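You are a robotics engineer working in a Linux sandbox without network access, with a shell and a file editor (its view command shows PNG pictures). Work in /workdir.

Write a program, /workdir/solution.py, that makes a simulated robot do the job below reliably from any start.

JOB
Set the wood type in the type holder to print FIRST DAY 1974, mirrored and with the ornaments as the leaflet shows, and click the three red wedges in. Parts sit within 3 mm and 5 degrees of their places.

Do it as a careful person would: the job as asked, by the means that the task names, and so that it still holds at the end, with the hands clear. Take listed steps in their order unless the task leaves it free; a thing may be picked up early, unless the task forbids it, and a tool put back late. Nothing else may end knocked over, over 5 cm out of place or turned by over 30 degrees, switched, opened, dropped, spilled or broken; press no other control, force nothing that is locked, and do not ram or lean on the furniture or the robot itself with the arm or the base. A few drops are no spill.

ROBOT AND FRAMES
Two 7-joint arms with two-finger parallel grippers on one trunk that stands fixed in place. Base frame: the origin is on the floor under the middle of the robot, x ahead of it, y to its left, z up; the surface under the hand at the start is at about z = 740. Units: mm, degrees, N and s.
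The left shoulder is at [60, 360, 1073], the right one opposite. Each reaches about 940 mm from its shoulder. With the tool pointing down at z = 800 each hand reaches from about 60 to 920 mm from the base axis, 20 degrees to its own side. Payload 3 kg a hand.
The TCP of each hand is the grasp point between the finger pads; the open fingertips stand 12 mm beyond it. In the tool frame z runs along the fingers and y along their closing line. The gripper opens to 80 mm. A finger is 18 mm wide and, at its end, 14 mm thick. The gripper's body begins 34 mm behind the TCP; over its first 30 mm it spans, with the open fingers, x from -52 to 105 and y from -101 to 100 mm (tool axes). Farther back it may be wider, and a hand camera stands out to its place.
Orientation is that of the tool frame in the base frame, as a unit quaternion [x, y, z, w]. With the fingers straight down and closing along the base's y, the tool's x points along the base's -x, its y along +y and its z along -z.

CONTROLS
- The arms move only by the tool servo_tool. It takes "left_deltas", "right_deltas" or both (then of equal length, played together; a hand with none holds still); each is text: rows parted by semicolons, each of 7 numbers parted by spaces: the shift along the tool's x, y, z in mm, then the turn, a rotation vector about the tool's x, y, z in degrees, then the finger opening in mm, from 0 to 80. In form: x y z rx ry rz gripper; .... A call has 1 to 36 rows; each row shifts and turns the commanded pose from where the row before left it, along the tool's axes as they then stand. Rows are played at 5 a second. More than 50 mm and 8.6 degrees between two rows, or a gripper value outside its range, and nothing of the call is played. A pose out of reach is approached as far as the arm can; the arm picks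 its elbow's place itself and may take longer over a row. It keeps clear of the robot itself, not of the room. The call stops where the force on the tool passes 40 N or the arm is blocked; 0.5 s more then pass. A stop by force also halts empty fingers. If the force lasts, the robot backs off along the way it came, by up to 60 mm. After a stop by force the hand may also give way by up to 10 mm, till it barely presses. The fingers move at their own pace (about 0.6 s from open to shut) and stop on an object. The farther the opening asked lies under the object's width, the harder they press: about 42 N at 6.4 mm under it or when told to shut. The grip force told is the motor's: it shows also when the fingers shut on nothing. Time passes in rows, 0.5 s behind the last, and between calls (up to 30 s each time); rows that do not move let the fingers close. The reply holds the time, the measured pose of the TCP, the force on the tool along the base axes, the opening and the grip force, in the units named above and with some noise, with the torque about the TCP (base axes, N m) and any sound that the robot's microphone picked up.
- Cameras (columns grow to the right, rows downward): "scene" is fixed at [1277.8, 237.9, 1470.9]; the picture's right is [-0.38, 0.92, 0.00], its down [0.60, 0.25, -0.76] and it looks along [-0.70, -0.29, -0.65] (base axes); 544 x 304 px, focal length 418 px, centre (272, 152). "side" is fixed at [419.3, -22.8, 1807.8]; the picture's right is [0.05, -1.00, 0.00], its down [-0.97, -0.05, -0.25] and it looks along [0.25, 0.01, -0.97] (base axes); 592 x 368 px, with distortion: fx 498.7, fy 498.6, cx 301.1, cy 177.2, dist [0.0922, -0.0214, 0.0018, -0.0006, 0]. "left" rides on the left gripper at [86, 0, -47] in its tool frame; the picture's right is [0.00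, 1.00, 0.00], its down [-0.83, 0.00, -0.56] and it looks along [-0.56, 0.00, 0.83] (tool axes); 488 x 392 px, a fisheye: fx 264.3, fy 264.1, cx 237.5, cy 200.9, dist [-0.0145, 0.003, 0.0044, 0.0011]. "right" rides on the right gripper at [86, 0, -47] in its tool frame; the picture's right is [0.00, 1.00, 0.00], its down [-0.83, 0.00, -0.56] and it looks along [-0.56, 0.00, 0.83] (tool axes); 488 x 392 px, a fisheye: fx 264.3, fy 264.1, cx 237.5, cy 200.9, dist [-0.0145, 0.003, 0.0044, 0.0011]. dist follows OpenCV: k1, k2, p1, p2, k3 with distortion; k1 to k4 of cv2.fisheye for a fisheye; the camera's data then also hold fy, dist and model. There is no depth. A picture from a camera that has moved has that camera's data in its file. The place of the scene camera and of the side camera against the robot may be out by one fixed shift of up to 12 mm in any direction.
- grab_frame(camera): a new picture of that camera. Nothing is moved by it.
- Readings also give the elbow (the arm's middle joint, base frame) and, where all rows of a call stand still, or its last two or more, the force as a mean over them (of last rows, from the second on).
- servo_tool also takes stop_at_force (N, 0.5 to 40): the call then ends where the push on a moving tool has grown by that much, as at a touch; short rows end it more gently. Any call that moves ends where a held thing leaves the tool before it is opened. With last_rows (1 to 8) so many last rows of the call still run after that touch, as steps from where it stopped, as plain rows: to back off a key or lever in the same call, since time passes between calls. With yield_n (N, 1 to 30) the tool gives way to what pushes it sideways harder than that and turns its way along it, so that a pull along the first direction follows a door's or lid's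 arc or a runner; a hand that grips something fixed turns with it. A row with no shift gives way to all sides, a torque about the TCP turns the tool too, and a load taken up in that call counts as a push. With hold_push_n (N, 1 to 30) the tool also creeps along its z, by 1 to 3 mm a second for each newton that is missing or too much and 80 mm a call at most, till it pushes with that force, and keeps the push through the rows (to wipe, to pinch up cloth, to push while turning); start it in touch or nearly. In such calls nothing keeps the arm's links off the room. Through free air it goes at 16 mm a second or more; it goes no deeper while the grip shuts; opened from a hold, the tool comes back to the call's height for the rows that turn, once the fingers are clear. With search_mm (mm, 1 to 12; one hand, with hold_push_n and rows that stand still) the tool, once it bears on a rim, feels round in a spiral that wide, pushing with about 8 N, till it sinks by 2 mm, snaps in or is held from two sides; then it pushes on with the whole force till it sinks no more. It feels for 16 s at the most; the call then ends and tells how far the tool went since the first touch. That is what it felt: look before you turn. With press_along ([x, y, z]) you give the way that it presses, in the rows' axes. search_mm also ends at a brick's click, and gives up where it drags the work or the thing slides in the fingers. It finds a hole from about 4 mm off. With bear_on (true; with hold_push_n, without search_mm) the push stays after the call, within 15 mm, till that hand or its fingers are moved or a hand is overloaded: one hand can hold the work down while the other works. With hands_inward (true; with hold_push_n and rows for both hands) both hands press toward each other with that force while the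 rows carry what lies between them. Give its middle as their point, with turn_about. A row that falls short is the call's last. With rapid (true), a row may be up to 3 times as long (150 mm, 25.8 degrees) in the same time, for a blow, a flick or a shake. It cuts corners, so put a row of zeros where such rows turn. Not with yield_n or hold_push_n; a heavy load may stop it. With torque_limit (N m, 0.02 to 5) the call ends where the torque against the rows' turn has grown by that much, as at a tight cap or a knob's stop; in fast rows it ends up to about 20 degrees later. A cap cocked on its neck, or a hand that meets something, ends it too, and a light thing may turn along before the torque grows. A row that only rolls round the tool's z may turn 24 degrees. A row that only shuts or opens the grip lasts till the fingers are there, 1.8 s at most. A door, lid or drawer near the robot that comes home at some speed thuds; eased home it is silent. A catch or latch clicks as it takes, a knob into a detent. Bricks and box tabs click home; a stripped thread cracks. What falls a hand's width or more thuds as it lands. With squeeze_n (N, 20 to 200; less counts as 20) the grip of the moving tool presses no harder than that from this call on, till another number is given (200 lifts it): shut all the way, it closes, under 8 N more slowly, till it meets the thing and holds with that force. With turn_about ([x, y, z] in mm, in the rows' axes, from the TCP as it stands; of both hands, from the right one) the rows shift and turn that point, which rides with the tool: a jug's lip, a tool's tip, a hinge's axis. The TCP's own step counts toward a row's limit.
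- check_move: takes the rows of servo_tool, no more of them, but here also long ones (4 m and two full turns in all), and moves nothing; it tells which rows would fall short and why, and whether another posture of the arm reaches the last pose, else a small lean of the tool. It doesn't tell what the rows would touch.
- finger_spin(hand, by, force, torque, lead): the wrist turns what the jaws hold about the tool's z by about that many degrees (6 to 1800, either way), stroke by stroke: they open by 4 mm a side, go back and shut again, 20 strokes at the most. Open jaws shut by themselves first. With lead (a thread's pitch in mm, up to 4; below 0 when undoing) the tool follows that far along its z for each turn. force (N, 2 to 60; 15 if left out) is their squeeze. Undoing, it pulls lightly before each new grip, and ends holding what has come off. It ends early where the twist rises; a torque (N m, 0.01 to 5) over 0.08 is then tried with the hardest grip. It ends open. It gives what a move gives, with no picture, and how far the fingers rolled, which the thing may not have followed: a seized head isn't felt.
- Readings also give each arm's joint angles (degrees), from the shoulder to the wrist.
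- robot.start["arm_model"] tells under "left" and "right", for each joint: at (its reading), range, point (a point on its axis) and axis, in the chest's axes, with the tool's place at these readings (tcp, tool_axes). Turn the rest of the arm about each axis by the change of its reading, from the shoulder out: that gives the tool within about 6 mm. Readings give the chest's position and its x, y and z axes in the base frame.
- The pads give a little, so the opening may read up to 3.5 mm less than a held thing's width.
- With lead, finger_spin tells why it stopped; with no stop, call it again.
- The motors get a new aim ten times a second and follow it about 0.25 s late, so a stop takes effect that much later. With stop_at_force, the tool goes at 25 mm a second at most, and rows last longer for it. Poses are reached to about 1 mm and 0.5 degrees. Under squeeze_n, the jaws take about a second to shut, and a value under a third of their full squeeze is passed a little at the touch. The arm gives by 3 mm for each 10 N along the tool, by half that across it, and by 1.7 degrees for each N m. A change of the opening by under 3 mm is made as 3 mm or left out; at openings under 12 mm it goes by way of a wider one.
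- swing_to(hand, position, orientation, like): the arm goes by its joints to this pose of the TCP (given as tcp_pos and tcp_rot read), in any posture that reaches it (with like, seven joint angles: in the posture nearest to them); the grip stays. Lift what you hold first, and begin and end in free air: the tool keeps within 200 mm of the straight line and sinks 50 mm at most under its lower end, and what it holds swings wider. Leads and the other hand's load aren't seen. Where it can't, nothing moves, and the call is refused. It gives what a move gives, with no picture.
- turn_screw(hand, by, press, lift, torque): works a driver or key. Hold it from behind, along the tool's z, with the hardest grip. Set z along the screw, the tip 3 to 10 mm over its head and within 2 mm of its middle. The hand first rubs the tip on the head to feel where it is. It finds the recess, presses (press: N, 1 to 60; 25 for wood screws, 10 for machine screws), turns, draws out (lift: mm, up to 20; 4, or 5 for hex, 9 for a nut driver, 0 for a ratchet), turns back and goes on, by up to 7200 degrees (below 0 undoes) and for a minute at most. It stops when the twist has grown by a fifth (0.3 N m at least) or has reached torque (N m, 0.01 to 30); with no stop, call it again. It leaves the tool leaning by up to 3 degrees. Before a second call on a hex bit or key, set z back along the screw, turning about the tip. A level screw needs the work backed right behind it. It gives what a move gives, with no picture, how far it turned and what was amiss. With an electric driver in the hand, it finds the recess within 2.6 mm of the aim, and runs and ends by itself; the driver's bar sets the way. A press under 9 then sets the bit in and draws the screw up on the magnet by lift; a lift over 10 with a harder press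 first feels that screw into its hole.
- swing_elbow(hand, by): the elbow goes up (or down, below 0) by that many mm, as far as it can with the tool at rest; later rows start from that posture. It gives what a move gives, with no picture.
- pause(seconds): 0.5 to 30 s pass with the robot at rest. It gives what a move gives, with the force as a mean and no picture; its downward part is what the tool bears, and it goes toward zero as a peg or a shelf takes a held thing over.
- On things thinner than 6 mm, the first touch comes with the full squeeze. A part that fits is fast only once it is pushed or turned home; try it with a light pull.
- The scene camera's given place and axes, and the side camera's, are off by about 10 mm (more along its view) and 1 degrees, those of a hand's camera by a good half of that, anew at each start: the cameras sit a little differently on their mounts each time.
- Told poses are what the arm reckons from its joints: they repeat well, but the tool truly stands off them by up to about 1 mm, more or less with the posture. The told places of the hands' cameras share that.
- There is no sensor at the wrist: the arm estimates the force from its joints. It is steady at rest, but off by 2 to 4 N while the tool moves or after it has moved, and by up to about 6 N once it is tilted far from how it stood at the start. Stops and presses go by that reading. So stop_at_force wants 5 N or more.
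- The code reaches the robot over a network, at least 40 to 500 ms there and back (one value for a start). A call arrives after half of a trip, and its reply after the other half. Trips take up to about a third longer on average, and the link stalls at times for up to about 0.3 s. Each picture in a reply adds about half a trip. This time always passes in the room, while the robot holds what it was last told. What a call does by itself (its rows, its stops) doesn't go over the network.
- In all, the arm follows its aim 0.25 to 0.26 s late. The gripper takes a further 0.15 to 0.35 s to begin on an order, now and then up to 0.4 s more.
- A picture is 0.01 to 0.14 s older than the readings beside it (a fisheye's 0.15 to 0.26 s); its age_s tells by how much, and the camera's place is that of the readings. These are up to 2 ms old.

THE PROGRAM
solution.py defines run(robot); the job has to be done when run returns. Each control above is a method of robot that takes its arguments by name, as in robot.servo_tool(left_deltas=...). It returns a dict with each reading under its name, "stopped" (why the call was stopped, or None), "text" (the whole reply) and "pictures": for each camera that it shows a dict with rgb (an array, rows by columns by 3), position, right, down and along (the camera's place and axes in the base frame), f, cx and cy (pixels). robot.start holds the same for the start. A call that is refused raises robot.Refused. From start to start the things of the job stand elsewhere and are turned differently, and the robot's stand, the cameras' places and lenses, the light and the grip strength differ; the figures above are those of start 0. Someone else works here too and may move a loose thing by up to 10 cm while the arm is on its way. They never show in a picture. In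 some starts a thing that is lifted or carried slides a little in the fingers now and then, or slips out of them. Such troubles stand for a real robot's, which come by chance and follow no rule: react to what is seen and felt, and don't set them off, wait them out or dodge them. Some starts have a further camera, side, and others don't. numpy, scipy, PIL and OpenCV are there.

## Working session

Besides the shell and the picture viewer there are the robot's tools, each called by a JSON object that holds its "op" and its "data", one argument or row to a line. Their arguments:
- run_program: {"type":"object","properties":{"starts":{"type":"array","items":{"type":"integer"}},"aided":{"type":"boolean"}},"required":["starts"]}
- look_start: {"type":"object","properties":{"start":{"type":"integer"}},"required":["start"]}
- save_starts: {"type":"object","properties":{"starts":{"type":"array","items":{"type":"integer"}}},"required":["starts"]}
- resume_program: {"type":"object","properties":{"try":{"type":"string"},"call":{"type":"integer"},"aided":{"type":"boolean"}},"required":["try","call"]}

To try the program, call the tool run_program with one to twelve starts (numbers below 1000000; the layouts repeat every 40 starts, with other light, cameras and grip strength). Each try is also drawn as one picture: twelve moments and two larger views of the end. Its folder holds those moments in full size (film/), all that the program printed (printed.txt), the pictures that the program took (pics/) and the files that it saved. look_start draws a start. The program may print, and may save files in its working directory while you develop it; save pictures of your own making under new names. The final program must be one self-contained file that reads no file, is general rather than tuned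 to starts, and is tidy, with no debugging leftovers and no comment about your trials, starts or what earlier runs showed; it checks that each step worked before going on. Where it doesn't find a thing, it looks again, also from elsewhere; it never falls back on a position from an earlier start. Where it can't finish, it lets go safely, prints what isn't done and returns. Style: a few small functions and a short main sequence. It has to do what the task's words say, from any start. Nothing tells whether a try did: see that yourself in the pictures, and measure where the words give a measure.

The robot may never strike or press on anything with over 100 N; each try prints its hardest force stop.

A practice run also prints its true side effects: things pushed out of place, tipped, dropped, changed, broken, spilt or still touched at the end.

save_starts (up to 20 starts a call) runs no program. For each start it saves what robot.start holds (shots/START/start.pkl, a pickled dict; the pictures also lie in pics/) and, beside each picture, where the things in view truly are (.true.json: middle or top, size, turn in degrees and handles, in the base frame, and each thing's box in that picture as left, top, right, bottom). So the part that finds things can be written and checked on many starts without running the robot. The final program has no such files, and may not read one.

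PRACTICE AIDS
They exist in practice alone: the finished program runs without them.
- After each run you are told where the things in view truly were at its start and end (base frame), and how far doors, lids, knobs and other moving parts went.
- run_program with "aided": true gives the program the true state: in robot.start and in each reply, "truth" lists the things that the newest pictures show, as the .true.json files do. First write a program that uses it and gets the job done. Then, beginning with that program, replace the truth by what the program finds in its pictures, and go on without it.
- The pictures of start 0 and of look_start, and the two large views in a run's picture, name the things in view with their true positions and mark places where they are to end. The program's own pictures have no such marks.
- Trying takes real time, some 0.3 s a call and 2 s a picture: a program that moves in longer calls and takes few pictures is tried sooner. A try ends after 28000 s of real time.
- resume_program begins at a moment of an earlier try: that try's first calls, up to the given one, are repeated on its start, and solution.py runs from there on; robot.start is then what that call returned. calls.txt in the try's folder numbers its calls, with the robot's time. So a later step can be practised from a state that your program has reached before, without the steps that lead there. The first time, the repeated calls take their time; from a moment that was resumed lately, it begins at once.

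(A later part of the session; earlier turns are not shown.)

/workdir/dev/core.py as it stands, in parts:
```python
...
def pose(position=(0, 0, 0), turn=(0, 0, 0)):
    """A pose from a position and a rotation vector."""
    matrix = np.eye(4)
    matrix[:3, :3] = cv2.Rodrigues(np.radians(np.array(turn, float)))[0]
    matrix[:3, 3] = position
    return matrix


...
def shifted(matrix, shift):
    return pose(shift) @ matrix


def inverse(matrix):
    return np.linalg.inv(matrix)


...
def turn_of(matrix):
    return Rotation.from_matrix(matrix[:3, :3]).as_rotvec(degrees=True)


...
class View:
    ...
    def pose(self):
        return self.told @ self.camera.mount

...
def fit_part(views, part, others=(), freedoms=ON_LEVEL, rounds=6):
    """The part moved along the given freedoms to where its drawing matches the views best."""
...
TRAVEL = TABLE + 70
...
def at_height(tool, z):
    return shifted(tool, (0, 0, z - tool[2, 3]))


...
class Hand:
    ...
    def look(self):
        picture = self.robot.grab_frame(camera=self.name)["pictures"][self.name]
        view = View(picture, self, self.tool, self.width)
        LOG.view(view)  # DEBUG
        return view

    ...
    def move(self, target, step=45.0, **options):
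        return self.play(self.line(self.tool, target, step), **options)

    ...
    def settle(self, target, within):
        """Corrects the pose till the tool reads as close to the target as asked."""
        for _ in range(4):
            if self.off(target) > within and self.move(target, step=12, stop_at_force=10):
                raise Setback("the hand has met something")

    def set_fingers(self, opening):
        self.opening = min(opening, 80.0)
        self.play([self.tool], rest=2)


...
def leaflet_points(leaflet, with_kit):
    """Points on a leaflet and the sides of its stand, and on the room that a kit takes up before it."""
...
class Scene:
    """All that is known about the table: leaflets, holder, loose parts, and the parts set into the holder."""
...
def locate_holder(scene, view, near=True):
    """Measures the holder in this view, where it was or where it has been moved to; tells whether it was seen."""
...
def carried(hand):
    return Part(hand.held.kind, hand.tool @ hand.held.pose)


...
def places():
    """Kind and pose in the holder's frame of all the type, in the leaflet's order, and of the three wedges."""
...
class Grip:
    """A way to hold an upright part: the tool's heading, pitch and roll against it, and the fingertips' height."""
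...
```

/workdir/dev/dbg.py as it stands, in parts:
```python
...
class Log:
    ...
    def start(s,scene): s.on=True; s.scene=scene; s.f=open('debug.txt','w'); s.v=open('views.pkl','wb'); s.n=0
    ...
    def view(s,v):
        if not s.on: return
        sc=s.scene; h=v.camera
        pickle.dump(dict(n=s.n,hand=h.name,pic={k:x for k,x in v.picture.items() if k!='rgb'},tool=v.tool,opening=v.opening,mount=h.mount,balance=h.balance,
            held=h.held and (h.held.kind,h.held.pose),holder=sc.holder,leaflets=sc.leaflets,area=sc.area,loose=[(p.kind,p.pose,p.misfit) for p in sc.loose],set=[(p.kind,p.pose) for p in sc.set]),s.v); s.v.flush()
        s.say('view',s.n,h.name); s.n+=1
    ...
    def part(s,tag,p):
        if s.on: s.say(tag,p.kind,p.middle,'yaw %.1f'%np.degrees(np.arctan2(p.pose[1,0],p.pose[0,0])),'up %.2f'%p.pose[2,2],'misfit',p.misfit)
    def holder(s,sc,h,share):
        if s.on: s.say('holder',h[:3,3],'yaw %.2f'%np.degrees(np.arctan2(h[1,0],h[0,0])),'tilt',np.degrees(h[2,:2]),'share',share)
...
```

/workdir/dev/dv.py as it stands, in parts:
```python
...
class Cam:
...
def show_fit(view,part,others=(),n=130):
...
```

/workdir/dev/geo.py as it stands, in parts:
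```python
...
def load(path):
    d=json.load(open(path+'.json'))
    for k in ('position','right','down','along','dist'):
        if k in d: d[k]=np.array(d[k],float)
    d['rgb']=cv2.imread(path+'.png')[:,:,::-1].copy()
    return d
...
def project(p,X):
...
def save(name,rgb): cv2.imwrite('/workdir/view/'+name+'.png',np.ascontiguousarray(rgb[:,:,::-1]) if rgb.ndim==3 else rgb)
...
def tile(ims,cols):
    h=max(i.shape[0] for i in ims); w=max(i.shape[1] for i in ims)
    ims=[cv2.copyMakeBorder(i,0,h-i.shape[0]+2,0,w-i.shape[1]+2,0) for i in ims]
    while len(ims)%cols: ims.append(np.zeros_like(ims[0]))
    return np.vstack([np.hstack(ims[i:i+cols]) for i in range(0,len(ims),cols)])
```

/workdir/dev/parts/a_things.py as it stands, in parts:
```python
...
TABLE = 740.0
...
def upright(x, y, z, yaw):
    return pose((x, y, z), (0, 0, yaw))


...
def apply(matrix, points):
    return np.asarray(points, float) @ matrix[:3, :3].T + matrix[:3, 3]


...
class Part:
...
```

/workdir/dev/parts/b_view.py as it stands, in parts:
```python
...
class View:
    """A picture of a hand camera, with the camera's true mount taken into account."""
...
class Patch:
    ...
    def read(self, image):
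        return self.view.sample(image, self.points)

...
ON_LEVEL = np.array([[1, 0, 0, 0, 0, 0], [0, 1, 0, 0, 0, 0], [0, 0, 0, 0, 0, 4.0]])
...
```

```bash
cd /workdir; ls runs/010_start12/pics/*.png | wc -l; ls runs/010_start12/pics/*.png | head -8; grep -c grab_frame runs/010_start12/calls.txt; cat >> dev/dv.py <<'E'

def run_views(folder):
    """Views of a run, with the state at each."""
    out=[]; f=open(folder+'/views.pkl','rb')
    while True:
        try: out.append(pickle.load(f))
        except Exception: break
    pics=[p for p in sorted(glob.glob(folder+'/pics/*.png'),key=lambda p:int(os.path.basename(p).split('_')[0])) if p.endswith(('_left.png','_right.png'))]
    pics=pics[-len(out):]
    for e,p in zip(out,pics):
        e['file']=p
    return out
def view_of(e,later=None):
    cam=Cam(); cam.mount=(later or e)['mount']; cam.balance=e['balance']; cam.held=e['held'] and Part(*e['held'])
    pic=dict(e['pic']); pic['rgb']=cv2.imread(e['file'])[:,:,::-1].copy()
    return View(pic,cam,e['tool'],e['opening'])
def crop(view,point,r=40,n=360):
    px=view.project(point); rgb=np.asarray(view.picture['rgb']); 
    k=r*view.focal[0]/np.linalg.norm(view.eye-point)
    M=np.array([[2*k/n,0,px[0]-k],[0,2*k/n,px[1]-k]])
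    return np.clip(cv2.warpAffine(rgb,M,(n,n),flags=cv2.INTER_CUBIC|cv2.WARP_INVERSE_MAP)*1.3,0,255).astype(np.uint8)
E
cd dev; cat > t30.py <<'E'
from dv import *
L=run_views('/workdir/runs/010_start12')
ims=[]
for n in (35,36,38,39):
    e=L[n]; v=view_of(e); print(e['file'])
    ims.append(np.asarray(v.picture['rgb']))
save('a',tile(ims,2))
E
python t30.py; grep -n "def tile" -A12 geo.py; grep -n "def save" -A6 geo.py
```

```text
44
runs/010_start12/pics/000_left.png
runs/010_start12/pics/000_right.png
runs/010_start12/pics/000_scene.png
runs/010_start12/pics/000_side.png
runs/010_start12/pics/003_left.png
runs/010_start12/pics/007_right.png
runs/010_start12/pics/011_left.png
runs/010_start12/pics/013_left.png
40
/workdir/runs/010_start12/pics/107_left.png
/workdir/runs/010_start12/pics/116_left.png
/workdir/runs/010_start12/pics/127_left.png
/workdir/runs/010_start12/pics/129_left.png
54:def tile(ims,cols):
55-    h=max(i.shape[0] for i in ims); w=max(i.shape[1] for i in ims)
56-    ims=[cv2.copyMakeBorder(i,0,h-i.shape[0]+2,0,w-i.shape[1]+2,0) for i in ims]
57-    while len(ims)%cols: ims.append(np.zeros_like(ims[0]))
58-    return np.vstack([np.hstack(ims[i:i+cols]) for i in range(0,len(ims),cols)])
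50:def save(name,rgb): cv2.imwrite('/workdir/view/'+name+'.png',np.ascontiguousarray(rgb[:,:,::-1]) if rgb.ndim==3 else rgb)
51-def corr(p,m):
52-    q=dict(p); A=axes(p); q['position']=p['position']+A@m[:3]; B=A@Rot.from_rotvec(np.radians(m[3:])).as_matrix()
53-    q['right'],q['down'],q['along']=B.T; return q
54-def tile(ims,cols):
55-    h=max(i.shape[0] for i in ims); w=max(i.shape[1] for i in ims)
56-    ims=[cv2.copyMakeBorder(i,0,h-i.shape[0]+2,0,w-i.shape[1]+2,0) for i in ims]
```

View /workdir/view/a.png

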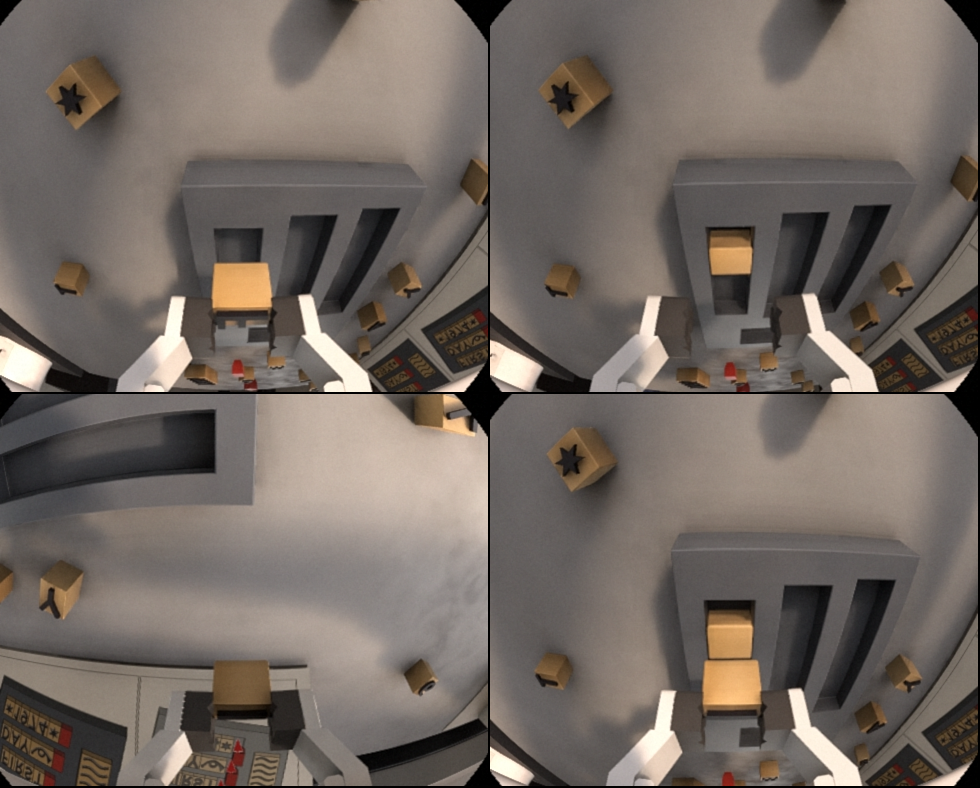

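```bash
cd /workdir/dev; cat > t30.py <<'E'
from dv import *
L=run_views('/workdir/runs/010_start12')
ims=[]
for n in (31,32,34,35,38,39):
    e=L[n]; v=view_of(e)
    ims.append(crop(v,apply(e['tool'],(0,0,18)),32,320))
e=L[36]; v=view_of(e); ims.append(crop(v,np.array([627,125,760.]),32,320))
save('a',tile(ims,4))
E
python t30.py; ls ../runs/010_start12/film
```

```text
00_0s.png
01_14s.png
02_26s.png
03_46s.png
04_60s.png
05_71s.png
06_84s.png
07_120s.png
08_136s.png
09_161s.png
10_182s.png
11_191s.png
```

View /workdir/view/a.png

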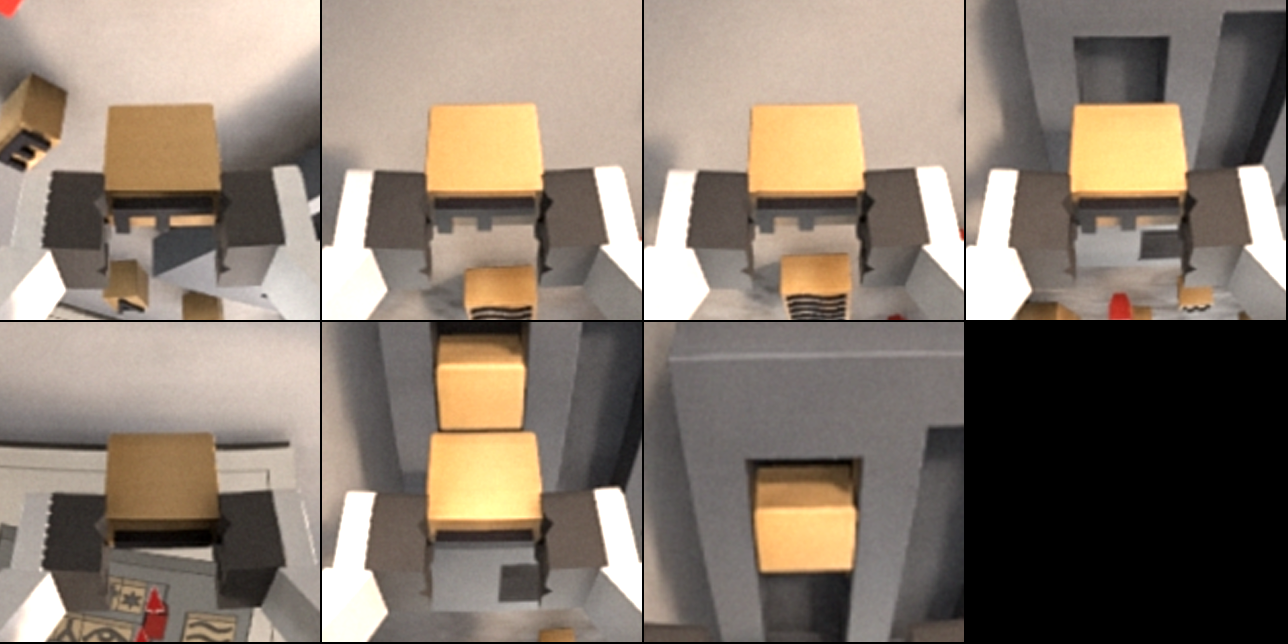

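```bash
cd /workdir/dev; mkdir -p exp; cat > exp.sh <<'E'
#!/bin/sh
cat /workdir/dev/parts/[a-z]_*.py > /workdir/dev/core.py; cat /workdir/dev/core.py /workdir/dev/exp/_head.py /workdir/dev/exp/$1.py > /workdir/solution.py
E
cat > exp/_head.py <<'E'


import pickle
def load_states(folder):
    out=[]; f=open('/workdir/runs/'+folder+'/views.pkl','rb')
    while True:
        try: out.append(pickle.load(f))
        except Exception: return out
def resumed(robot,folder,n):
    L=load_states(folder); e=L[n]; scene=Scene(robot); LOG.start(scene)
    for hand in scene.hands:
        mine=[x for x in L[:n+1] if x['hand']==hand.name]
        later=[x for x in L if x['hand']==hand.name]
        hand.mount=e.get('mounts',{}).get(hand.name, later[-1]['mount']); hand.balance=mine[-1]['balance']; hand.opening=hand.width
        if e['hand']==hand.name and e['held']: hand.held=Part(*e['held']); hand.opening=0
    scene.holder=e['holder']; scene.leaflets=e['leaflets']; scene.area=e['area']
    scene.fixtures=np.vstack([leaflet_points(l,i>0) for i,l in enumerate(scene.leaflets)])
    scene.loose=[Part(*p) for p in e['loose']]; scene.set=[Part(*p) for p in e['set']]
    return scene
def truth(reply,*names):
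    for t in reply.get('truth',[]):
        if not names or any(n in t['name'] for n in names): LOG.say('TRUTH',t['name'],t.get('centre'),t.get('size'),t.get('turn'),{k:v for k,v in t.items() if k not in('name','centre','size','turn','box')})
E
cat > exp/e1.py <<'E'
def run(robot):
    scene=resumed(robot,'010_start12',35); hand=scene.hands[0]; place=places()[0]
    view=hand.look(); locate_holder(scene,view)
    hand.held=Part('F',inverse(Grip(180).hold))
    axes, freedoms = view.tool[:3, :3].T, np.zeros((6, 6)); freedoms[:3, :3], freedoms[3:, 3:] = axes, 4 * axes
    for fr in ([0],[0,1],[0,1,2],[0,1,2,4]):
        seen=fit_part([view],carried(hand),[],freedoms[fr]); c=inverse(carried(hand).pose)@seen.pose
        LOG.say(fr,c[:3,3],turn_of(c),seen.misfit)
    seen=fit_part([view],carried(hand),[],freedoms[[0,1]]); hand.held=Part('F',inverse(view.tool)@seen.pose)
    tool=scene.holder@place.pose@inverse(hand.held.pose); gap=-scene.holder[:3,0]*2.5
    over=shifted(tool,gap+(0,0,14)); hand.move(over,step=5); hand.settle(over,.35)
    hand.move(shifted(tool,gap+(0,0,9)),step=1,stop_at_force=5); hand.look()
    hand.held=None; hand.set_fingers(29); hand.look(); hand.move(at_height(hand.tool,TRAVEL))
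    truth(robot.grab_frame(camera='left'),'tf f')
    hand.set_fingers(0)
    top=shifted(tool,gap+(0,0,0)); 
    hand.move(at_height(top,790)); 
    for z in np.arange(787,779,-1.):
        hand.move(at_height(top,z),rest=4)
        if hand.reading['left_force'][2]>10: break
    hand.move(at_height(top,TRAVEL))
    # bare rim for reference
    ref=shifted(top,scene.holder[:3,0]*-85); hand.move(at_height(ref,TRAVEL)); hand.move(at_height(ref,778))
    for z in np.arange(776,768,-1.):
        hand.move(at_height(ref,z),rest=4)
        if hand.reading['left_force'][2]>10: break
    hand.move(at_height(top,TRAVEL)); truth(robot.grab_frame(camera='left'),'tf f')
E
sh exp.sh e1
```

```text
(no output)
```

{"op": "resume_program", "data": {
  "try": "010_start12",
  "call": 88,
  "aided": true
}}

```text
start 12: the program ran to its end; ended at 198 s after 31 calls; force stops 0; side effects: none; picture: runs/011_start12/film.png
truly, at the start (base frame, mm): type holder middle [659.0, 68.0, 751.0], turned 88.0 degrees; letter f type middle [610.0, -105.0, 752.0], turned -139.0 degrees; letter i type middle [775.0, 149.0, 752.0], turned 0.0 degrees; letter r type middle [488.0, 292.0, 752.0], turned 10.0 degrees; letter s type middle [778.0, -103.0, 752.0], turned -160.0 degrees; letter t type middle [497.0, 68.0, 752.0], turned 85.0 degrees; letter d type middle [628.0, -187.0, 752.0], turned -24.0 degrees; letter a type middle [750.0, -6.0, 752.0], turned 146.0 degrees; letter y type middle [756.0, 54.0, 752.0], turned -122.0 degrees; post horn type middle [765.0, -341.0, 752.0], turned -84.0 degrees; star type middle [689.0, 371.0, 752.0], turned -121.0 degrees; figure one type middle [723.0, -224.0, 752.0], turned -73.0 degrees; figure nine type middle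 [845.0, 295.0, 752.0], turned 60.0 degrees; figure seven type middle [669.0, 238.0, 752.0], turned 5.0 degrees; figure four type middle [423.0, 215.0, 752.0], turned 117.0 degrees; star type middle [569.0, 198.0, 752.0], turned 27.0 degrees
truly, at the end (base frame, mm): type holder middle [659.0, 68.0, 751.0], turned 88.0 degrees; letter f type middle [626.0, 127.0, 762.0], turned 88.0 degrees; letter i type middle [775.0, 149.0, 752.0], turned 0.0 degrees; letter r type middle [488.0, 292.0, 752.0], turned 10.0 degrees; letter s type middle [778.0, -103.0, 752.0], turned -160.0 degrees; letter t type middle [497.0, 68.0, 752.0], turned 85.0 degrees; letter d type middle [628.0, -187.0, 752.0], turned -24.0 degrees; letter a type middle [750.0, -6.0, 752.0], turned 146.0 degrees; letter y type middle [756.0, 54.0, 752.0], turned -122.0 degrees; post horn type middle [765.0, -341.0, 752.0], turned -84.0 degrees; star type middle [689.0, 371.0, 752.0], turned -121.0 degrees; figure one type middle [723.0, -224.0, 752.0], turned -73.0 degrees; figure nine type middle [845.0, 295.0, 752.0], turned 60.0 degrees; figure seven type middle [669.0, 238.0, 752.0], turned 5.0 degrees; figure four type middle [423.0, 215.0, 752.0], turned 117.0 degrees; star type middle [569.0, 198.0, 752.0], turned 27.0 degrees
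```

```bash
cd /workdir; cat runs/011_start12/debug.txt
```

```text
  89 view 0 left
  89 holder [658.57  67.99 762.23] yaw 88.03 tilt [ 0.1  -0.04] share 0.87
  89 [0] [-0.94  0.    0.  ] [-0.  0.  0.] 0.08
  89 [0, 1] [-0.93 -0.18  0.  ] [-0.  0.  0.] 0.08
  89 [0, 1, 2] [ 1.51 -0.17  1.96] [-0.  0.  0.] 0.06
  90 [0, 1, 2, 4] [ 0.36 -0.16  0.24] [-0.   -4.15  0.  ] 0.03
  92   move l [626.84 125.48 791.81] hd -92 err [ 0.16 -0.68 -0.01] w 19.7 F [0.  0.2 0.6] t 159.80  
  93   move l [626.84 125.48 791.81] hd -92 err [-0.04  0.52  0.09] w 19.7 F [-0.2  0.4  0.9] t 160.90 {'stop_at_force': 10} 
  93   move l [626.84 125.48 791.81] hd -92 err [-0.74 -0.08  0.19] w 19.7 F [-1.   0.6  0.4] t 162.00 {'stop_at_force': 10} 
  94   move l [626.84 125.48 791.81] hd -92 err [ 0.76  0.02 -0.01] w 19.7 F [-2.6  0.   0.7] t 163.10 {'stop_at_force': 10} 
  95   move l [626.84 125.48 791.81] hd -92 err [-0.14  0.22 -0.21] w 19.7 F [-0.7 -1.   0.2] t 164.20 {'stop_at_force': 10} 
  97   move l [626.84 125.48 786.81] hd -92 err [-0.54  0.12 -0.01] w 19.7 F [-0.7  0.6  0. ] t 166.00 {'stop_at_force': 5} 
  98 view 1 left
  99   move l [626.3 125.6 786.8] hd -92 err [0.  0.  0.1] w 29.6 F [-0.9  0.7  0. ] t 167.80  
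 100 view 2 left
 100   move l [626.3 125.6 810. ] hd -92 err [ 0.3  0.  -0.4] w 29.6 F [-0.4  1.1  1.1] t 169.20  
 102   move l [626.6 125.6 809.6] hd -92 err [ 0.   0.  -0.1] w 0.0 F [-0.5  1.2  1.2] t 171.80  
 103   move l [626.84 125.48 790.  ] hd -92 err [ 0.06 -0.28  0.  ] w 0.0 F [-1.5 -1.1  1.2] t 172.90  
 103   move l [626.84 125.48 787.  ] hd -92 err [ 0.16 -0.08  0.3 ] w 0.0 F [-0.3 -0.2  0.8] t 174.60  
 104   move l [626.84 125.48 786.  ] hd -92 err [-0.54  0.22  0.1 ] w 0.0 F [-0.3 -1.6  0.4] t 176.20  
 105   move l [626.84 125.48 785.  ] hd -92 err [ 0.36 -0.18  0.4 ] w 0.0 F [-1.3 -1.6  1.4] t 177.90  
 107   move l [626.84 125.48 784.  ] hd -92 err [ 0.26 -0.08  1.4 ] w 0.0 F [-1.1 -2.4  4.6] t 179.50  
 108   move l [626.84 125.48 783.  ] hd -92 err [0.56 0.02 2.3 ] w 0.0 F [-1.4 -0.6  9.8] t 181.20  
 109   move l [626.84 125.48 782.  ] hd -92 err [ 0.76 -0.28  3.2 ] w 0.0 F [-3.4 -0.4 14.3] t 182.90  
 110   move l [626.84 125.48 810.  ] hd -92 err [-1.74  0.72 -7.7 ] w 0.0 F [-1.   0.   0.7] t 184.00  
 111   move l [623.92  40.53 810.  ] hd -92 err [ 0.08 -0.53  0.7 ] w 0.0 F [-1.1 -0.2  1.2] t 185.20  
 111   move l [623.92  40.53 778.  ] hd -92 err [-0.62  0.67 -0.4 ] w 0.0 F [-0.3  0.1  0.4] t 186.30  
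 112   move l [623.92  40.53 776.  ] hd -92 err [0.38 0.07 0.3 ] w 0.0 F [-0.7 -1.5  1.3] t 188.00  
 113   move l [623.92  40.53 775.  ] hd -92 err [-0.22 -0.63 -0.3 ] w 0.0 F [-0.8  0.1  1.1] t 189.60  
 114   move l [623.92  40.53 774.  ] hd -92 err [0.38 0.47 0.5 ] w 0.0 F [-1.8 -0.3  1.4] t 191.30  
 115   move l [623.92  40.53 773.  ] hd -92 err [0.28 0.27 1.5 ] w 0.0 F [-1.7  0.6  4.2] t 193.00  
 117   move l [623.92  40.53 772.  ] hd -92 err [0.38 0.27 2.5 ] w 0.0 F [-3.4  2.6  8.5] t 194.70  
 118   move l [623.92  40.53 771.  ] hd -92 err [0.38 0.27 3.4 ] w 0.0 F [-6.1  6.3 16.8] t 196.30  
 119   move l [626.84 125.48 810.  ] hd -92 err [-2.04 -0.28 -8.2 ] w 0.0 F [-2.4 -0.3  0.9] t 197.80  
```

```bash
cd /workdir/dev; ls ../runs/011_start12/pics; cat > t30.py <<'E'
from dv import *
L=run_views('/workdir/runs/011_start12')
fs=sorted(glob.glob('/workdir/runs/011_start12/pics/*_left.png'))
for e,f in zip(L,fs[-5:]): e['file']=f
ims=[]
for e in L:
    v=view_of(e); print(e['file'])
    ims.append(crop(v,apply(e['tool'],(0,0,20)),28,400))
    H=L[1]['holder']; p=Part('F',H@places()[0].pose,seated=True); print('wanted',p.middle)
v=view_of(L[2]); s=fit_part([v],Part('F',shifted(p.pose,(0,-2,0)),seated=True)); print(s.middle,s.misfit)
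save('a',tile(ims,3))
E
python t30.py; cat ../runs/011_start12/pics/*true.json | head -c 1500
```

```text
108_left.json
108_left.png
109_left.json
109_left.png
117_left.json
117_left.png
119_left.json
119_left.png
121_left.json
121_left.png
143_left.json
143_left.png
/workdir/runs/011_start12/pics/109_left.png
wanted [627.08 127.08 760.32]
/workdir/runs/011_start12/pics/117_left.png
wanted [627.08 127.08 760.32]
/workdir/runs/011_start12/pics/119_left.png
wanted [627.08 127.08 760.32]
[626.49 125.39 760.32] 0.07260965123317893cat: '../runs/011_start12/pics/*true.json': No such file or directory
```

View /workdir/view/a.png

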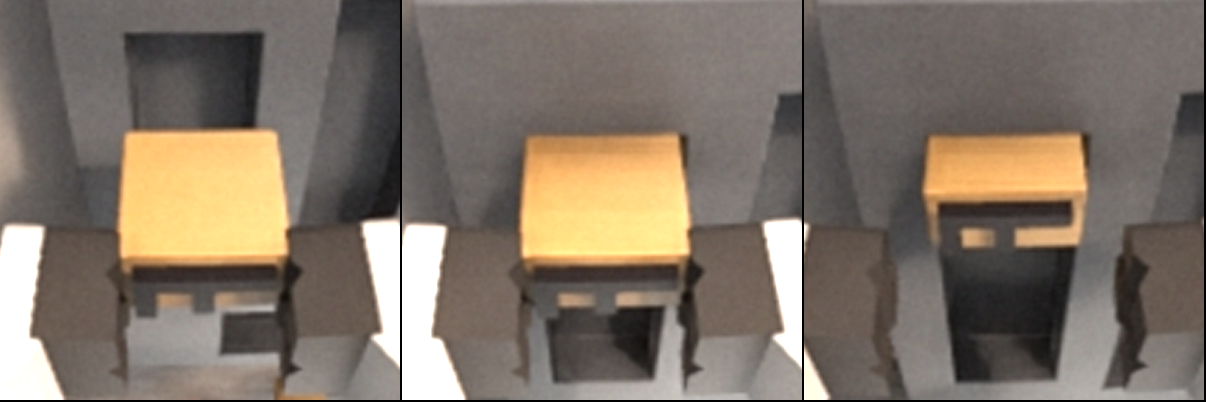

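```bash
cd /workdir/dev; sed -n 88,105p ../runs/011_start12/calls.txt; cat > exp/e2.py <<'E'
def run(robot):
    scene=resumed(robot,'011_start12',2); hand=scene.hands[0]; place=places()[0]
    truth(robot.grab_frame(camera='left'),'letter f','holder')
    hand.move(at_height(hand.tool,TRAVEL))
    view=hand.look(); locate_holder(scene,view)
    seen=fit_part([view],Part('F',scene.holder@place.pose@pose((-2,0,0)),seated=True)); LOG.part('F',seen)
    tool=seen.pose@Grip(180).hold
    def probe(at,z0,z1):
        hand.move(at_height(at,z0+12)); hand.settle(at_height(at,z0+12),.5)
        for z in np.arange(z0,z1,-1.):
            hand.move(at_height(at,z+12),rest=3)
            if hand.reading['left_force'][2]>5: break
        hand.move(at_height(at,790),rest=3)
    for opening in (19.7,23,27):
        hand.set_fingers(opening); LOG.say('opening',opening)
        at=shifted(tool,-scene.holder[:3,1]*33.5); hand.move(at_height(at,790)); probe(at,774,764)
    truth(robot.grab_frame(camera='left'),'letter f')
    hand.set_fingers(30); hand.move(at_height(tool,790))
    for z in (771.5,770.7,769.5):
        hand.move(at_height(tool,z+12),rest=3); hand.set_fingers(0); hand.look(); hand.set_fingers(30)
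    hand.move(at_height(tool,TRAVEL)); truth(robot.grab_frame(camera='left'),'letter f')
E
sh exp.sh e2
```

```text
88 156.9 s grab_frame
89 157.1 s grab_frame
90 159.8 s servo_tool
91 160.9 s servo_tool
92 162.0 s servo_tool
93 163.1 s servo_tool
94 164.2 s servo_tool
95 166.0 s servo_tool
96 166.2 s grab_frame
97 167.8 s servo_tool
98 168.0 s grab_frame
99 169.2 s servo_tool
100 169.4 s grab_frame
101 171.8 s servo_tool
102 172.9 s servo_tool
103 174.6 s servo_tool
104 176.2 s servo_tool
105 177.9 s servo_tool
```

{"op": "resume_program", "data": {
  "try": "011_start12",
  "call": 98,
  "aided": true
}}

```text
start 12: the program crashed; ended at 168 s after 0 calls; force stops 0; side effects: none; picture: runs/012_start12/film.png
truly, at the start (base frame, mm): type holder middle [659.0, 68.0, 751.0], turned 88.0 degrees; letter f type middle [610.0, -105.0, 752.0], turned -139.0 degrees; letter i type middle [775.0, 149.0, 752.0], turned 0.0 degrees; letter r type middle [488.0, 292.0, 752.0], turned 10.0 degrees; letter s type middle [778.0, -103.0, 752.0], turned -160.0 degrees; letter t type middle [497.0, 68.0, 752.0], turned 85.0 degrees; letter d type middle [628.0, -187.0, 752.0], turned -24.0 degrees; letter a type middle [750.0, -6.0, 752.0], turned 146.0 degrees; letter y type middle [756.0, 54.0, 752.0], turned -122.0 degrees; post horn type middle [765.0, -341.0, 752.0], turned -84.0 degrees; star type middle [689.0, 371.0, 752.0], turned -121.0 degrees; figure one type middle [723.0, -224.0, 752.0], turned -73.0 degrees; figure nine type middle [845.0, 295.0, 752.0], turned 60.0 degrees; figure seven type middle [669.0, 238.0, 752.0], turned 5.0 degrees; figure four type middle [423.0, 215.0, 752.0], turned 117.0 degrees; star type middle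 [569.0, 198.0, 752.0], turned 27.0 degrees
truly, at the end (base frame, mm): type holder middle [659.0, 68.0, 751.0], turned 88.0 degrees; letter f type middle [626.0, 127.0, 762.0], turned 88.0 degrees; letter i type middle [775.0, 149.0, 752.0], turned 0.0 degrees; letter r type middle [488.0, 292.0, 752.0], turned 10.0 degrees; letter s type middle [778.0, -103.0, 752.0], turned -160.0 degrees; letter t type middle [497.0, 68.0, 752.0], turned 85.0 degrees; letter d type middle [628.0, -187.0, 752.0], turned -24.0 degrees; letter a type middle [750.0, -6.0, 752.0], turned 146.0 degrees; letter y type middle [756.0, 54.0, 752.0], turned -122.0 degrees; post horn type middle [765.0, -341.0, 752.0], turned -84.0 degrees; star type middle [689.0, 371.0, 752.0], turned -121.0 degrees; figure one type middle [723.0, -224.0, 752.0], turned -73.0 degrees; figure nine type middle [845.0, 295.0, 752.0], turned 60.0 degrees; figure seven type middle [669.0, 238.0, 752.0], turned 5.0 degrees; figure four type middle [423.0, 215.0, 752.0], turned 117.0 degrees; star type middle [569.0, 198.0, 752.0], turned 27.0 degrees
Traceback (most recent call last):
  File "solution.py", line 1301, in run
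    scene=resumed(robot,'011_start12',2); hand=scene.hands[0]; place=places()[0]
  File "solution.py", line 1291, in resumed
    hand.mount=e.get('mounts',{}).get(hand.name, later[-1]['mount']); hand.balance=mine[-1]['balance']; hand.opening=hand.width
                                                 ~~~~~^^^^
IndexError: list index out of range
```

```bash
cd /workdir; cat runs/012_start12/debug.txt | cut -c1-170
```

```text
(no output)
```

```bash
cd /workdir/dev; head -c 700 ../shots/12/pics/000_side.true.json; echo; python - <<'E'
import re
s=open('/workdir/dev/dbg.py').read()
s=s.replace("mount=h.mount,balance=h.balance,","mount=h.mount,balance=h.balance,mounts={x.name:x.mount for x in sc.hands},balances={x.name:x.balance for x in sc.hands},")
open('/workdir/dev/dbg.py','w').write(s)
s=open('/workdir/dev/exp/_head.py').read()
s=s.replace("""        hand.mount=e.get('mounts',{}).get(hand.name, later[-1]['mount']); hand.balance=mine[-1]['balance']; hand.opening=hand.width
""","""        if 'mounts' in e: hand.mount=e['mounts'][hand.name]; hand.balance=e['balances'][hand.name]
        elif later: hand.mount=later[-1]['mount']; hand.balance=mine[-1]['balance']
        hand.opening=hand.width
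""")
open('/workdir/dev/exp/_head.py','w').write(s)
E
sh exp.sh e2
cat > t30.py <<'E'
from dv import *
L=run_views('/workdir/runs/010_start12')
ims=[]
for n,k,xy,yaw in ((30,'F',(610,-105),-139),(37,'I',(775,149),0)):
    e=L[n]; v=view_of(e); p=Part(k,upright(*xy,TABLE,yaw))
    for fr in (ON_LEVEL,np.vstack([ON_LEVEL,[0,0,1,0,0,0]])):
        s=fit_part([v],p,(),fr,9); print(s.middle,s.misfit); ims.append(show_fit(v,s,n=300))
save('a',tile(ims,4))
E
python t30.py
```

```text
{"time_s": 0.0, "things": [{"name": "type holder", "centre": [659.0, 68.0, 751.0], "size": [176.0, 112.0, 22.0], "yaw": 88.0, "tilt": 0, "foot_top_z": [740.0, 762.0], "box": [265, 158, 350, 217]}, {"name": "letter f type", "centre": [610.0, -105.0, 752.0], "size": [13.0, 21.0, 23.0], "yaw": -139.0, "tilt": 0, "foot_top_z": [740.0, 763.0], "box": [228, 191, 238, 204]}, {"name": "letter i type", "centre": [775.0, 149.0, 752.0], "size": [10.0, 21.0, 23.0], "yaw": 0.0, "tilt": 0, "foot_top_z": [740.0, 763.0], "box": [357, 202, 366, 213]}, {"name": "letter r type", "centre": [488.0, 292.0, 752.0], "size": [15.0, 21.0, 23.0], "yaw": 10.0, "tilt": 0, "foot_top_z": [740.0, 763.0], "box": [343, 117, 
[ 610.74 -103.21  750.  ] 0.16696960252015022
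[ 608.65 -104.99  752.96] 0.15566346213178442
[776.21 149.91 750.  ] 0.11294045404527243
[776.12 149.92 750.13] 0.11282031604805608
```

View /workdir/view/a.png

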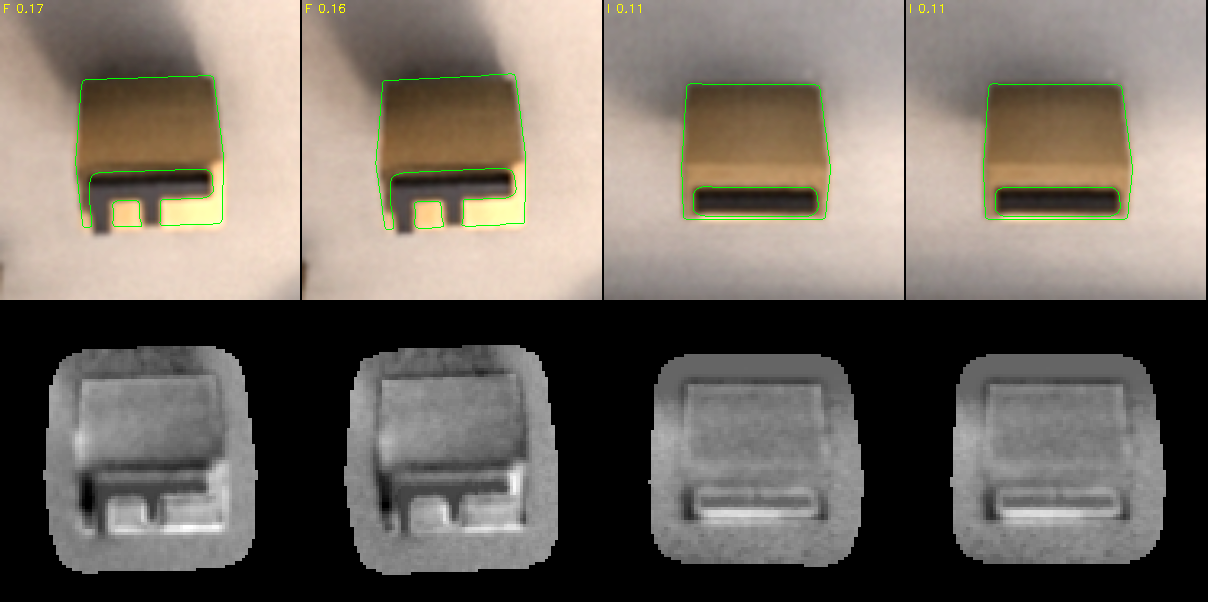

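{"op": "resume_program", "data": {
  "try": "011_start12",
  "call": 98,
  "aided": true
}}

```text
start 12: the program ran to its end; ended at 240 s after 58 calls; force stops 0; side effects: none; picture: runs/013_start12/film.png
truly, at the start (base frame, mm): type holder middle [659.0, 68.0, 751.0], turned 88.0 degrees; letter f type middle [610.0, -105.0, 752.0], turned -139.0 degrees; letter i type middle [775.0, 149.0, 752.0], turned 0.0 degrees; letter r type middle [488.0, 292.0, 752.0], turned 10.0 degrees; letter s type middle [778.0, -103.0, 752.0], turned -160.0 degrees; letter t type middle [497.0, 68.0, 752.0], turned 85.0 degrees; letter d type middle [628.0, -187.0, 752.0], turned -24.0 degrees; letter a type middle [750.0, -6.0, 752.0], turned 146.0 degrees; letter y type middle [756.0, 54.0, 752.0], turned -122.0 degrees; post horn type middle [765.0, -341.0, 752.0], turned -84.0 degrees; star type middle [689.0, 371.0, 752.0], turned -121.0 degrees; figure one type middle [723.0, -224.0, 752.0], turned -73.0 degrees; figure nine type middle [845.0, 295.0, 752.0], turned 60.0 degrees; figure seven type middle [669.0, 238.0, 752.0], turned 5.0 degrees; figure four type middle [423.0, 215.0, 752.0], turned 117.0 degrees; star type middle [569.0, 198.0, 752.0], turned 27.0 degrees
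truly, at the end (base frame, mm): type holder middle [659.0, 68.0, 751.0], turned 88.0 degrees; letter f type middle [627.0, 126.0, 762.0], turned 88.0 degrees; letter i type middle [775.0, 149.0, 752.0], turned 0.0 degrees; letter r type middle [488.0, 292.0, 752.0], turned 10.0 degrees; letter s type middle [778.0, -103.0, 752.0], turned -160.0 degrees; letter t type middle [497.0, 68.0, 752.0], turned 85.0 degrees; letter d type middle [628.0, -187.0, 752.0], turned -24.0 degrees; letter a type middle [750.0, -6.0, 752.0], turned 146.0 degrees; letter y type middle [756.0, 54.0, 752.0], turned -122.0 degrees; post horn type middle [765.0, -341.0, 752.0], turned -84.0 degrees; star type middle [689.0, 371.0, 752.0], turned -121.0 degrees; figure one type middle [723.0, -224.0, 752.0], turned -73.0 degrees; figure nine type middle [845.0, 295.0, 752.0], turned 60.0 degrees; figure seven type middle [669.0, 238.0, 752.0], turned 5.0 degrees; figure four type middle [423.0, 215.0, 752.0], turned 117.0 degrees; star type middle [569.0, 198.0, 752.0], turned 27.0 degrees
```

```bash
cd /workdir; cat runs/013_start12/debug.txt | cut -c1-170
```

```text
   1 TRUTH type holder [659.0, 68.0, 751.0] [176.0, 112.0, 22.0] None {'yaw': 88.0, 'tilt': 0, 'foot_top_z': [740.0, 762.0]}
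   1 TRUTH letter f type [626.0, 127.0, 762.0] [13.0, 21.0, 23.0] None {'yaw': 88.0, 'tilt': 0, 'foot_top_z': [750.0, 773.0]}
   2   move l [626.3 125.5 810. ] hd -92 err [-0.1  0.  -0.5] w 29.6 F [0.6 0.9 1.2] t 169.40  
   3 view 0 left
   3 holder [658.7   67.71 762.34] yaw 88.05 tilt [0.05 0.01] share 0.80
   3 F F [626.52 125.96 760.39] yaw 88.1 up 1.00 misfit 0.07
   5   move l [626.2 125.5 809.5] hd -92 err [-0.1  0.  -0.1] w 19.7 F [0.6 0.9 1.2] t 171.60  
   5 opening 19.70
   5   move l [660.   124.81 790.  ] hd -92 err [-0.4  -0.11  0.  ] w 19.7 F [-1.6 -0.2  0. ] t 172.80  
   6   move l [660.   124.81 786.  ] hd -92 err [0.8  0.39 0.6 ] w 19.7 F [-1.3 -0.7  0.3] t 173.80  
   6   move l [660.   124.81 786.  ] hd -92 err [ 0.1  -0.21 -0.5 ] w 19.7 F [-1.  -0.3  1. ] t 175.00 {'stop_at_force': 10} 
   7   move l [660.   124.81 786.  ] hd -92 err [-0.   -0.31 -0.4 ] w 19.7 F [-2.1  0.6  0.1] t 176.00 {'stop_at_force': 10} 
   8   move l [660.   124.81 786.  ] hd -92 err [-0.   -0.21  1.  ] w 19.7 F [-1.6 -1.   0.7] t 177.10 {'stop_at_force': 10} 
   8   move l [660.   124.81 786.  ] hd -92 err [-0.7   0.39 -0.3 ] w 19.7 F [-1.3  0.1  2.1] t 178.20 {'stop_at_force': 10} 
   9   move l [660.   124.81 786.  ] hd -92 err [ 0.2  -0.31 -0.3 ] w 19.7 F [-1.9 -0.1  2.5] t 179.70  
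  10   move l [660.   124.81 785.  ] hd -92 err [ 0.2  -0.31  0.7 ] w 19.7 F [-1.9 -0.1  2.5] t 181.10  
  11   move l [660.   124.81 784.  ] hd -92 err [ 0.1   0.39 -1.  ] w 19.7 F [-1.7 -0.5  0.9] t 182.60  
  12   move l [660.   124.81 783.  ] hd -92 err [0.2  0.49 0.  ] w 19.7 F [-1.6 -0.5  0.9] t 184.10  
  13   move l [660.   124.81 782.  ] hd -92 err [-0.   -0.01  0.9 ] w 19.4 F [1.3 0.1 3.5] t 185.50  
  14   move l [660.   124.81 781.  ] hd -92 err [0.2  0.19 1.8 ] w 19.7 F [-0.5 -0.1  5.1] t 187.10  
  16   move l [660.   124.81 790.  ] hd -92 err [ 0.1  -1.01 -2.7 ] w 19.7 F [-2.4 -0.2  0.8] t 188.50  
  16   move l [660.1 123.8 787.3] hd -92 err [0. 0. 0.] w 22.6 F [-2.4 -0.2  0.8] t 189.80  
  16 opening 23
  17   move l [660.   124.81 790.  ] hd -92 err [-0.2   0.39  0.2 ] w 22.6 F [-0.6  0.4  1. ] t 190.90  
  18   move l [660.   124.81 786.  ] hd -92 err [-0.8  -0.31  0.1 ] w 22.6 F [-0.5 -0.6  2. ] t 191.90  
  18   move l [660.   124.81 786.  ] hd -92 err [ 0.6   0.29 -0.1 ] w 22.6 F [-1.7  0.3  1.4] t 193.00 {'stop_at_force': 10} 
  19   move l [660.   124.81 786.  ] hd -92 err [ 0.2  -0.51  0.3 ] w 22.6 F [-1.3  0.1  0.9] t 194.10 {'stop_at_force': 10} 
  20   move l [660.   124.81 786.  ] hd -92 err [-0.3   0.59  0.3 ] w 22.6 F [-1.1 -0.2  1.4] t 195.20 {'stop_at_force': 10} 
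  21   move l [660.   124.81 786.  ] hd -92 err [ 0.3  -0.31 -0.5 ] w 22.6 F [-1.8 -0.4  1.6] t 196.20 {'stop_at_force': 10} 
  22   move l [660.   124.81 786.  ] hd -92 err [-0.5   0.39  0.6 ] w 22.6 F [-1.1 -0.1  0. ] t 197.70  
  24   move l [660.   124.81 785.  ] hd -92 err [ 0.3  -0.11  0.3 ] w 22.6 F [-0.4 -1.1  2.4] t 199.20  
  25   move l [660.   124.81 784.  ] hd -92 err [ 0.4  -0.31 -1.1 ] w 22.6 F [-0.3 -0.2  1.5] t 200.70  
  26   move l [660.   124.81 783.  ] hd -92 err [0.1  0.19 0.3 ] w 22.3 F [ 1.  -1.3  3.3] t 202.10  
  28   move l [660.   124.81 782.  ] hd -92 err [0.3  0.09 0.8 ] w 22.3 F [1.9 0.6 4.6] t 203.60  
  29   move l [660.   124.81 781.  ] hd -92 err [0.2  0.19 1.9 ] w 22.3 F [2.7 0.1 8. ] t 205.10  
  30   move l [660.   124.81 790.  ] hd -92 err [-0.6  -0.51 -2.5 ] w 22.6 F [-0.2 -0.2 -0.1] t 206.60  
  31   move l [659.4 124.3 787.5] hd -92 err [0.1 0.1 0. ] w 26.7 F [-0.8 -0.4  0.6] t 208.10  
  31 opening 27
  32   move l [660.   124.81 790.  ] hd -92 err [-0.8  -0.31 -0.6 ] w 26.7 F [-1.9 -1.1  0.5] t 209.10  
  33   move l [660.   124.81 786.  ] hd -92 err [-0.1   0.39  0.8 ] w 26.7 F [-1.4 -0.7  1. ] t 210.20  
  33   move l [660.   124.81 786.  ] hd -92 err [ 0.6  -0.31 -0.3 ] w 26.7 F [-1.7 -0.7  0.8] t 211.20 {'stop_at_force': 10} 
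  34   move l [660.   124.81 786.  ] hd -92 err [ 0.1   0.39 -0.2 ] w 26.7 F [-0.8 -0.1  1. ] t 212.30 {'stop_at_force': 10} 
  35   move l [660.   124.81 786.  ] hd -92 err [-0.5  -0.41 -0.2 ] w 26.7 F [-0.7  0.   0.6] t 213.80  
  36   move l [660.   124.81 785.  ] hd -92 err [0.2  0.49 0.5 ] w 26.7 F [-0.1  0.   2. ] t 215.30  
  37   move l [660.   124.81 784.  ] hd -92 err [0.1  0.19 1.2 ] w 26.4 F [0.3 1.3 3.9] t 216.80  
  38   move l [660.   124.81 783.  ] hd -92 err [ 0.9  -0.11  1.9 ] w 26.7 F [-2.8  1.1  7.6] t 218.20  
  39   move l [660.   124.81 790.  ] hd -92 err [-1.2  -0.01 -3.8 ] w 26.7 F [-1.3 -0.1  1.4] t 219.70  
  40 TRUTH letter f type [626.0, 126.0, 762.0] [13.0, 21.0, 23.0] None {'yaw': 88.0, 'tilt': 0, 'foot_top_z': [750.0, 773.0]}
  40   move l [658.8 124.8 786.2] hd -92 err [0.1 0.  0.1] w 29.6 F [-1.3 -0.2  1.4] t 221.30  
  41   move l [626.52 125.94 790.  ] hd -92 err [-0.42 -0.44  0.7 ] w 29.6 F [-0.6 -0.3  0.8] t 222.40  
  42   move l [626.52 125.94 783.5 ] hd -92 err [ 0.28  0.16 -0.3 ] w 29.6 F [-1.6  0.   1.7] t 223.80  
  43   move l [626.8 126.1 783.2] hd -92 err [0.3 0.1 0.2] w 15.9 F [0.  0.  2.3] t 225.90  
  44 view 1 left
  45   move l [627.1 126.2 783.4] hd -92 err [0.  0.  0.1] w 29.9 F [0.1 0.1 2.2] t 227.90  
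  46   move l [626.52 125.94 782.7 ] hd -92 err [-0.12 -0.54 -0.4 ] w 29.9 F [-1.5 -1.5  1. ] t 229.40  
  47   move l [626.4 125.4 782.3] hd -92 err [0.1 0.  0. ] w 19.7 F [-1.4 -1.4  1. ] t 231.30  
  48 view 2 left
  50   move l [626.5 125.4 782.3] hd -92 err [0. 0. 0.] w 29.6 F [-1.4 -1.5  1. ] t 233.30  
  51   move l [626.52 125.94 781.5 ] hd -92 err [0.48 0.26 0.1 ] w 29.6 F [-1.  -0.7  1.7] t 234.80  
  52   move l [627.  126.2 781.6] hd -92 err [-0.4  0.2  0.4] w 19.7 F [-1.1  0.5  1.4] t 236.60  
  53 view 3 left
  54   move l [626.6 126.4 782. ] hd -92 err [0. 0. 0.] w 29.6 F [-1.1  0.5  1.3] t 238.40  
  55   move l [626.52 125.94 810.  ] hd -92 err [ 0.28 -0.04 -0.4 ] w 29.6 F [-0.5  0.1  1.1] t 239.50  
  56 TRUTH letter f type [627.0, 126.0, 762.0] [13.0, 21.0, 23.0] None {'yaw': 88.0, 'tilt': 0, 'foot_top_z': [750.0, 773.0]}
```

```bash
cd /workdir/dev; cat > exp/e3.py <<'E'
def run(robot):
    scene=resumed(robot,'011_start12',2); hand=scene.hands[0]
    hand.move(at_height(hand.tool,TRAVEL+10),rest=3)
    t0=hand.tool; cmd=np.zeros(3)
    def step(d,n=1,rest=1):
        nonlocal cmd
        rows=['%f %f %f 0 0 0 30'%tuple(np.array(d)/n)]*n+['0 0 0 0 0 0 30']*rest
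        hand.reading=robot.servo_tool(left_deltas='; '.join(rows)); cmd=cmd+d
        m=inverse(t0)@hand.tool
        LOG.say('cmd',cmd,'got',m[:3,3],'e',m[:3,3]-cmd,'rot',turn_of(m),np.array(hand.reading['left_joint angles']))
    for _ in range(12): step((0,.2,0))
    for _ in range(12): step((0,-.2,0))
    for _ in range(12): step((0,0,1.))
    for _ in range(4): step((0,0,-6.),3)
    for _ in range(4): step((0,0,6.),3)
E
sh exp.sh e3
```

```text
(no output)
```

{"op": "resume_program", "data": {
  "try": "011_start12",
  "call": 98
}}

```text
start 12: the program ran to its end; ended at 220 s after 45 calls; force stops 0; side effects: none; picture: runs/014_start12/film.png
truly, at the start (base frame, mm): type holder middle [659.0, 68.0, 751.0], turned 88.0 degrees; letter f type middle [610.0, -105.0, 752.0], turned -139.0 degrees; letter i type middle [775.0, 149.0, 752.0], turned 0.0 degrees; letter r type middle [488.0, 292.0, 752.0], turned 10.0 degrees; letter s type middle [778.0, -103.0, 752.0], turned -160.0 degrees; letter t type middle [497.0, 68.0, 752.0], turned 85.0 degrees; letter d type middle [628.0, -187.0, 752.0], turned -24.0 degrees; letter a type middle [750.0, -6.0, 752.0], turned 146.0 degrees; letter y type middle [756.0, 54.0, 752.0], turned -122.0 degrees; post horn type middle [765.0, -341.0, 752.0], turned -84.0 degrees; star type middle [689.0, 371.0, 752.0], turned -121.0 degrees; figure one type middle [723.0, -224.0, 752.0], turned -73.0 degrees; figure nine type middle [845.0, 295.0, 752.0], turned 60.0 degrees; figure seven type middle [669.0, 238.0, 752.0], turned 5.0 degrees; figure four type middle [423.0, 215.0, 752.0], turned 117.0 degrees; star type middle [569.0, 198.0, 752.0], turned 27.0 degrees
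truly, at the end (base frame, mm): type holder middle [659.0, 68.0, 751.0], turned 88.0 degrees; letter f type middle [626.0, 127.0, 762.0], turned 88.0 degrees; letter i type middle [775.0, 149.0, 752.0], turned 0.0 degrees; letter r type middle [488.0, 292.0, 752.0], turned 10.0 degrees; letter s type middle [778.0, -103.0, 752.0], turned -160.0 degrees; letter t type middle [497.0, 68.0, 752.0], turned 85.0 degrees; letter d type middle [628.0, -187.0, 752.0], turned -24.0 degrees; letter a type middle [750.0, -6.0, 752.0], turned 146.0 degrees; letter y type middle [756.0, 54.0, 752.0], turned -122.0 degrees; post horn type middle [765.0, -341.0, 752.0], turned -84.0 degrees; star type middle [689.0, 371.0, 752.0], turned -121.0 degrees; figure one type middle [723.0, -224.0, 752.0], turned -73.0 degrees; figure nine type middle [845.0, 295.0, 752.0], turned 60.0 degrees; figure seven type middle [669.0, 238.0, 752.0], turned 5.0 degrees; figure four type middle [423.0, 215.0, 752.0], turned 117.0 degrees; star type middle [569.0, 198.0, 752.0], turned 27.0 degrees
```

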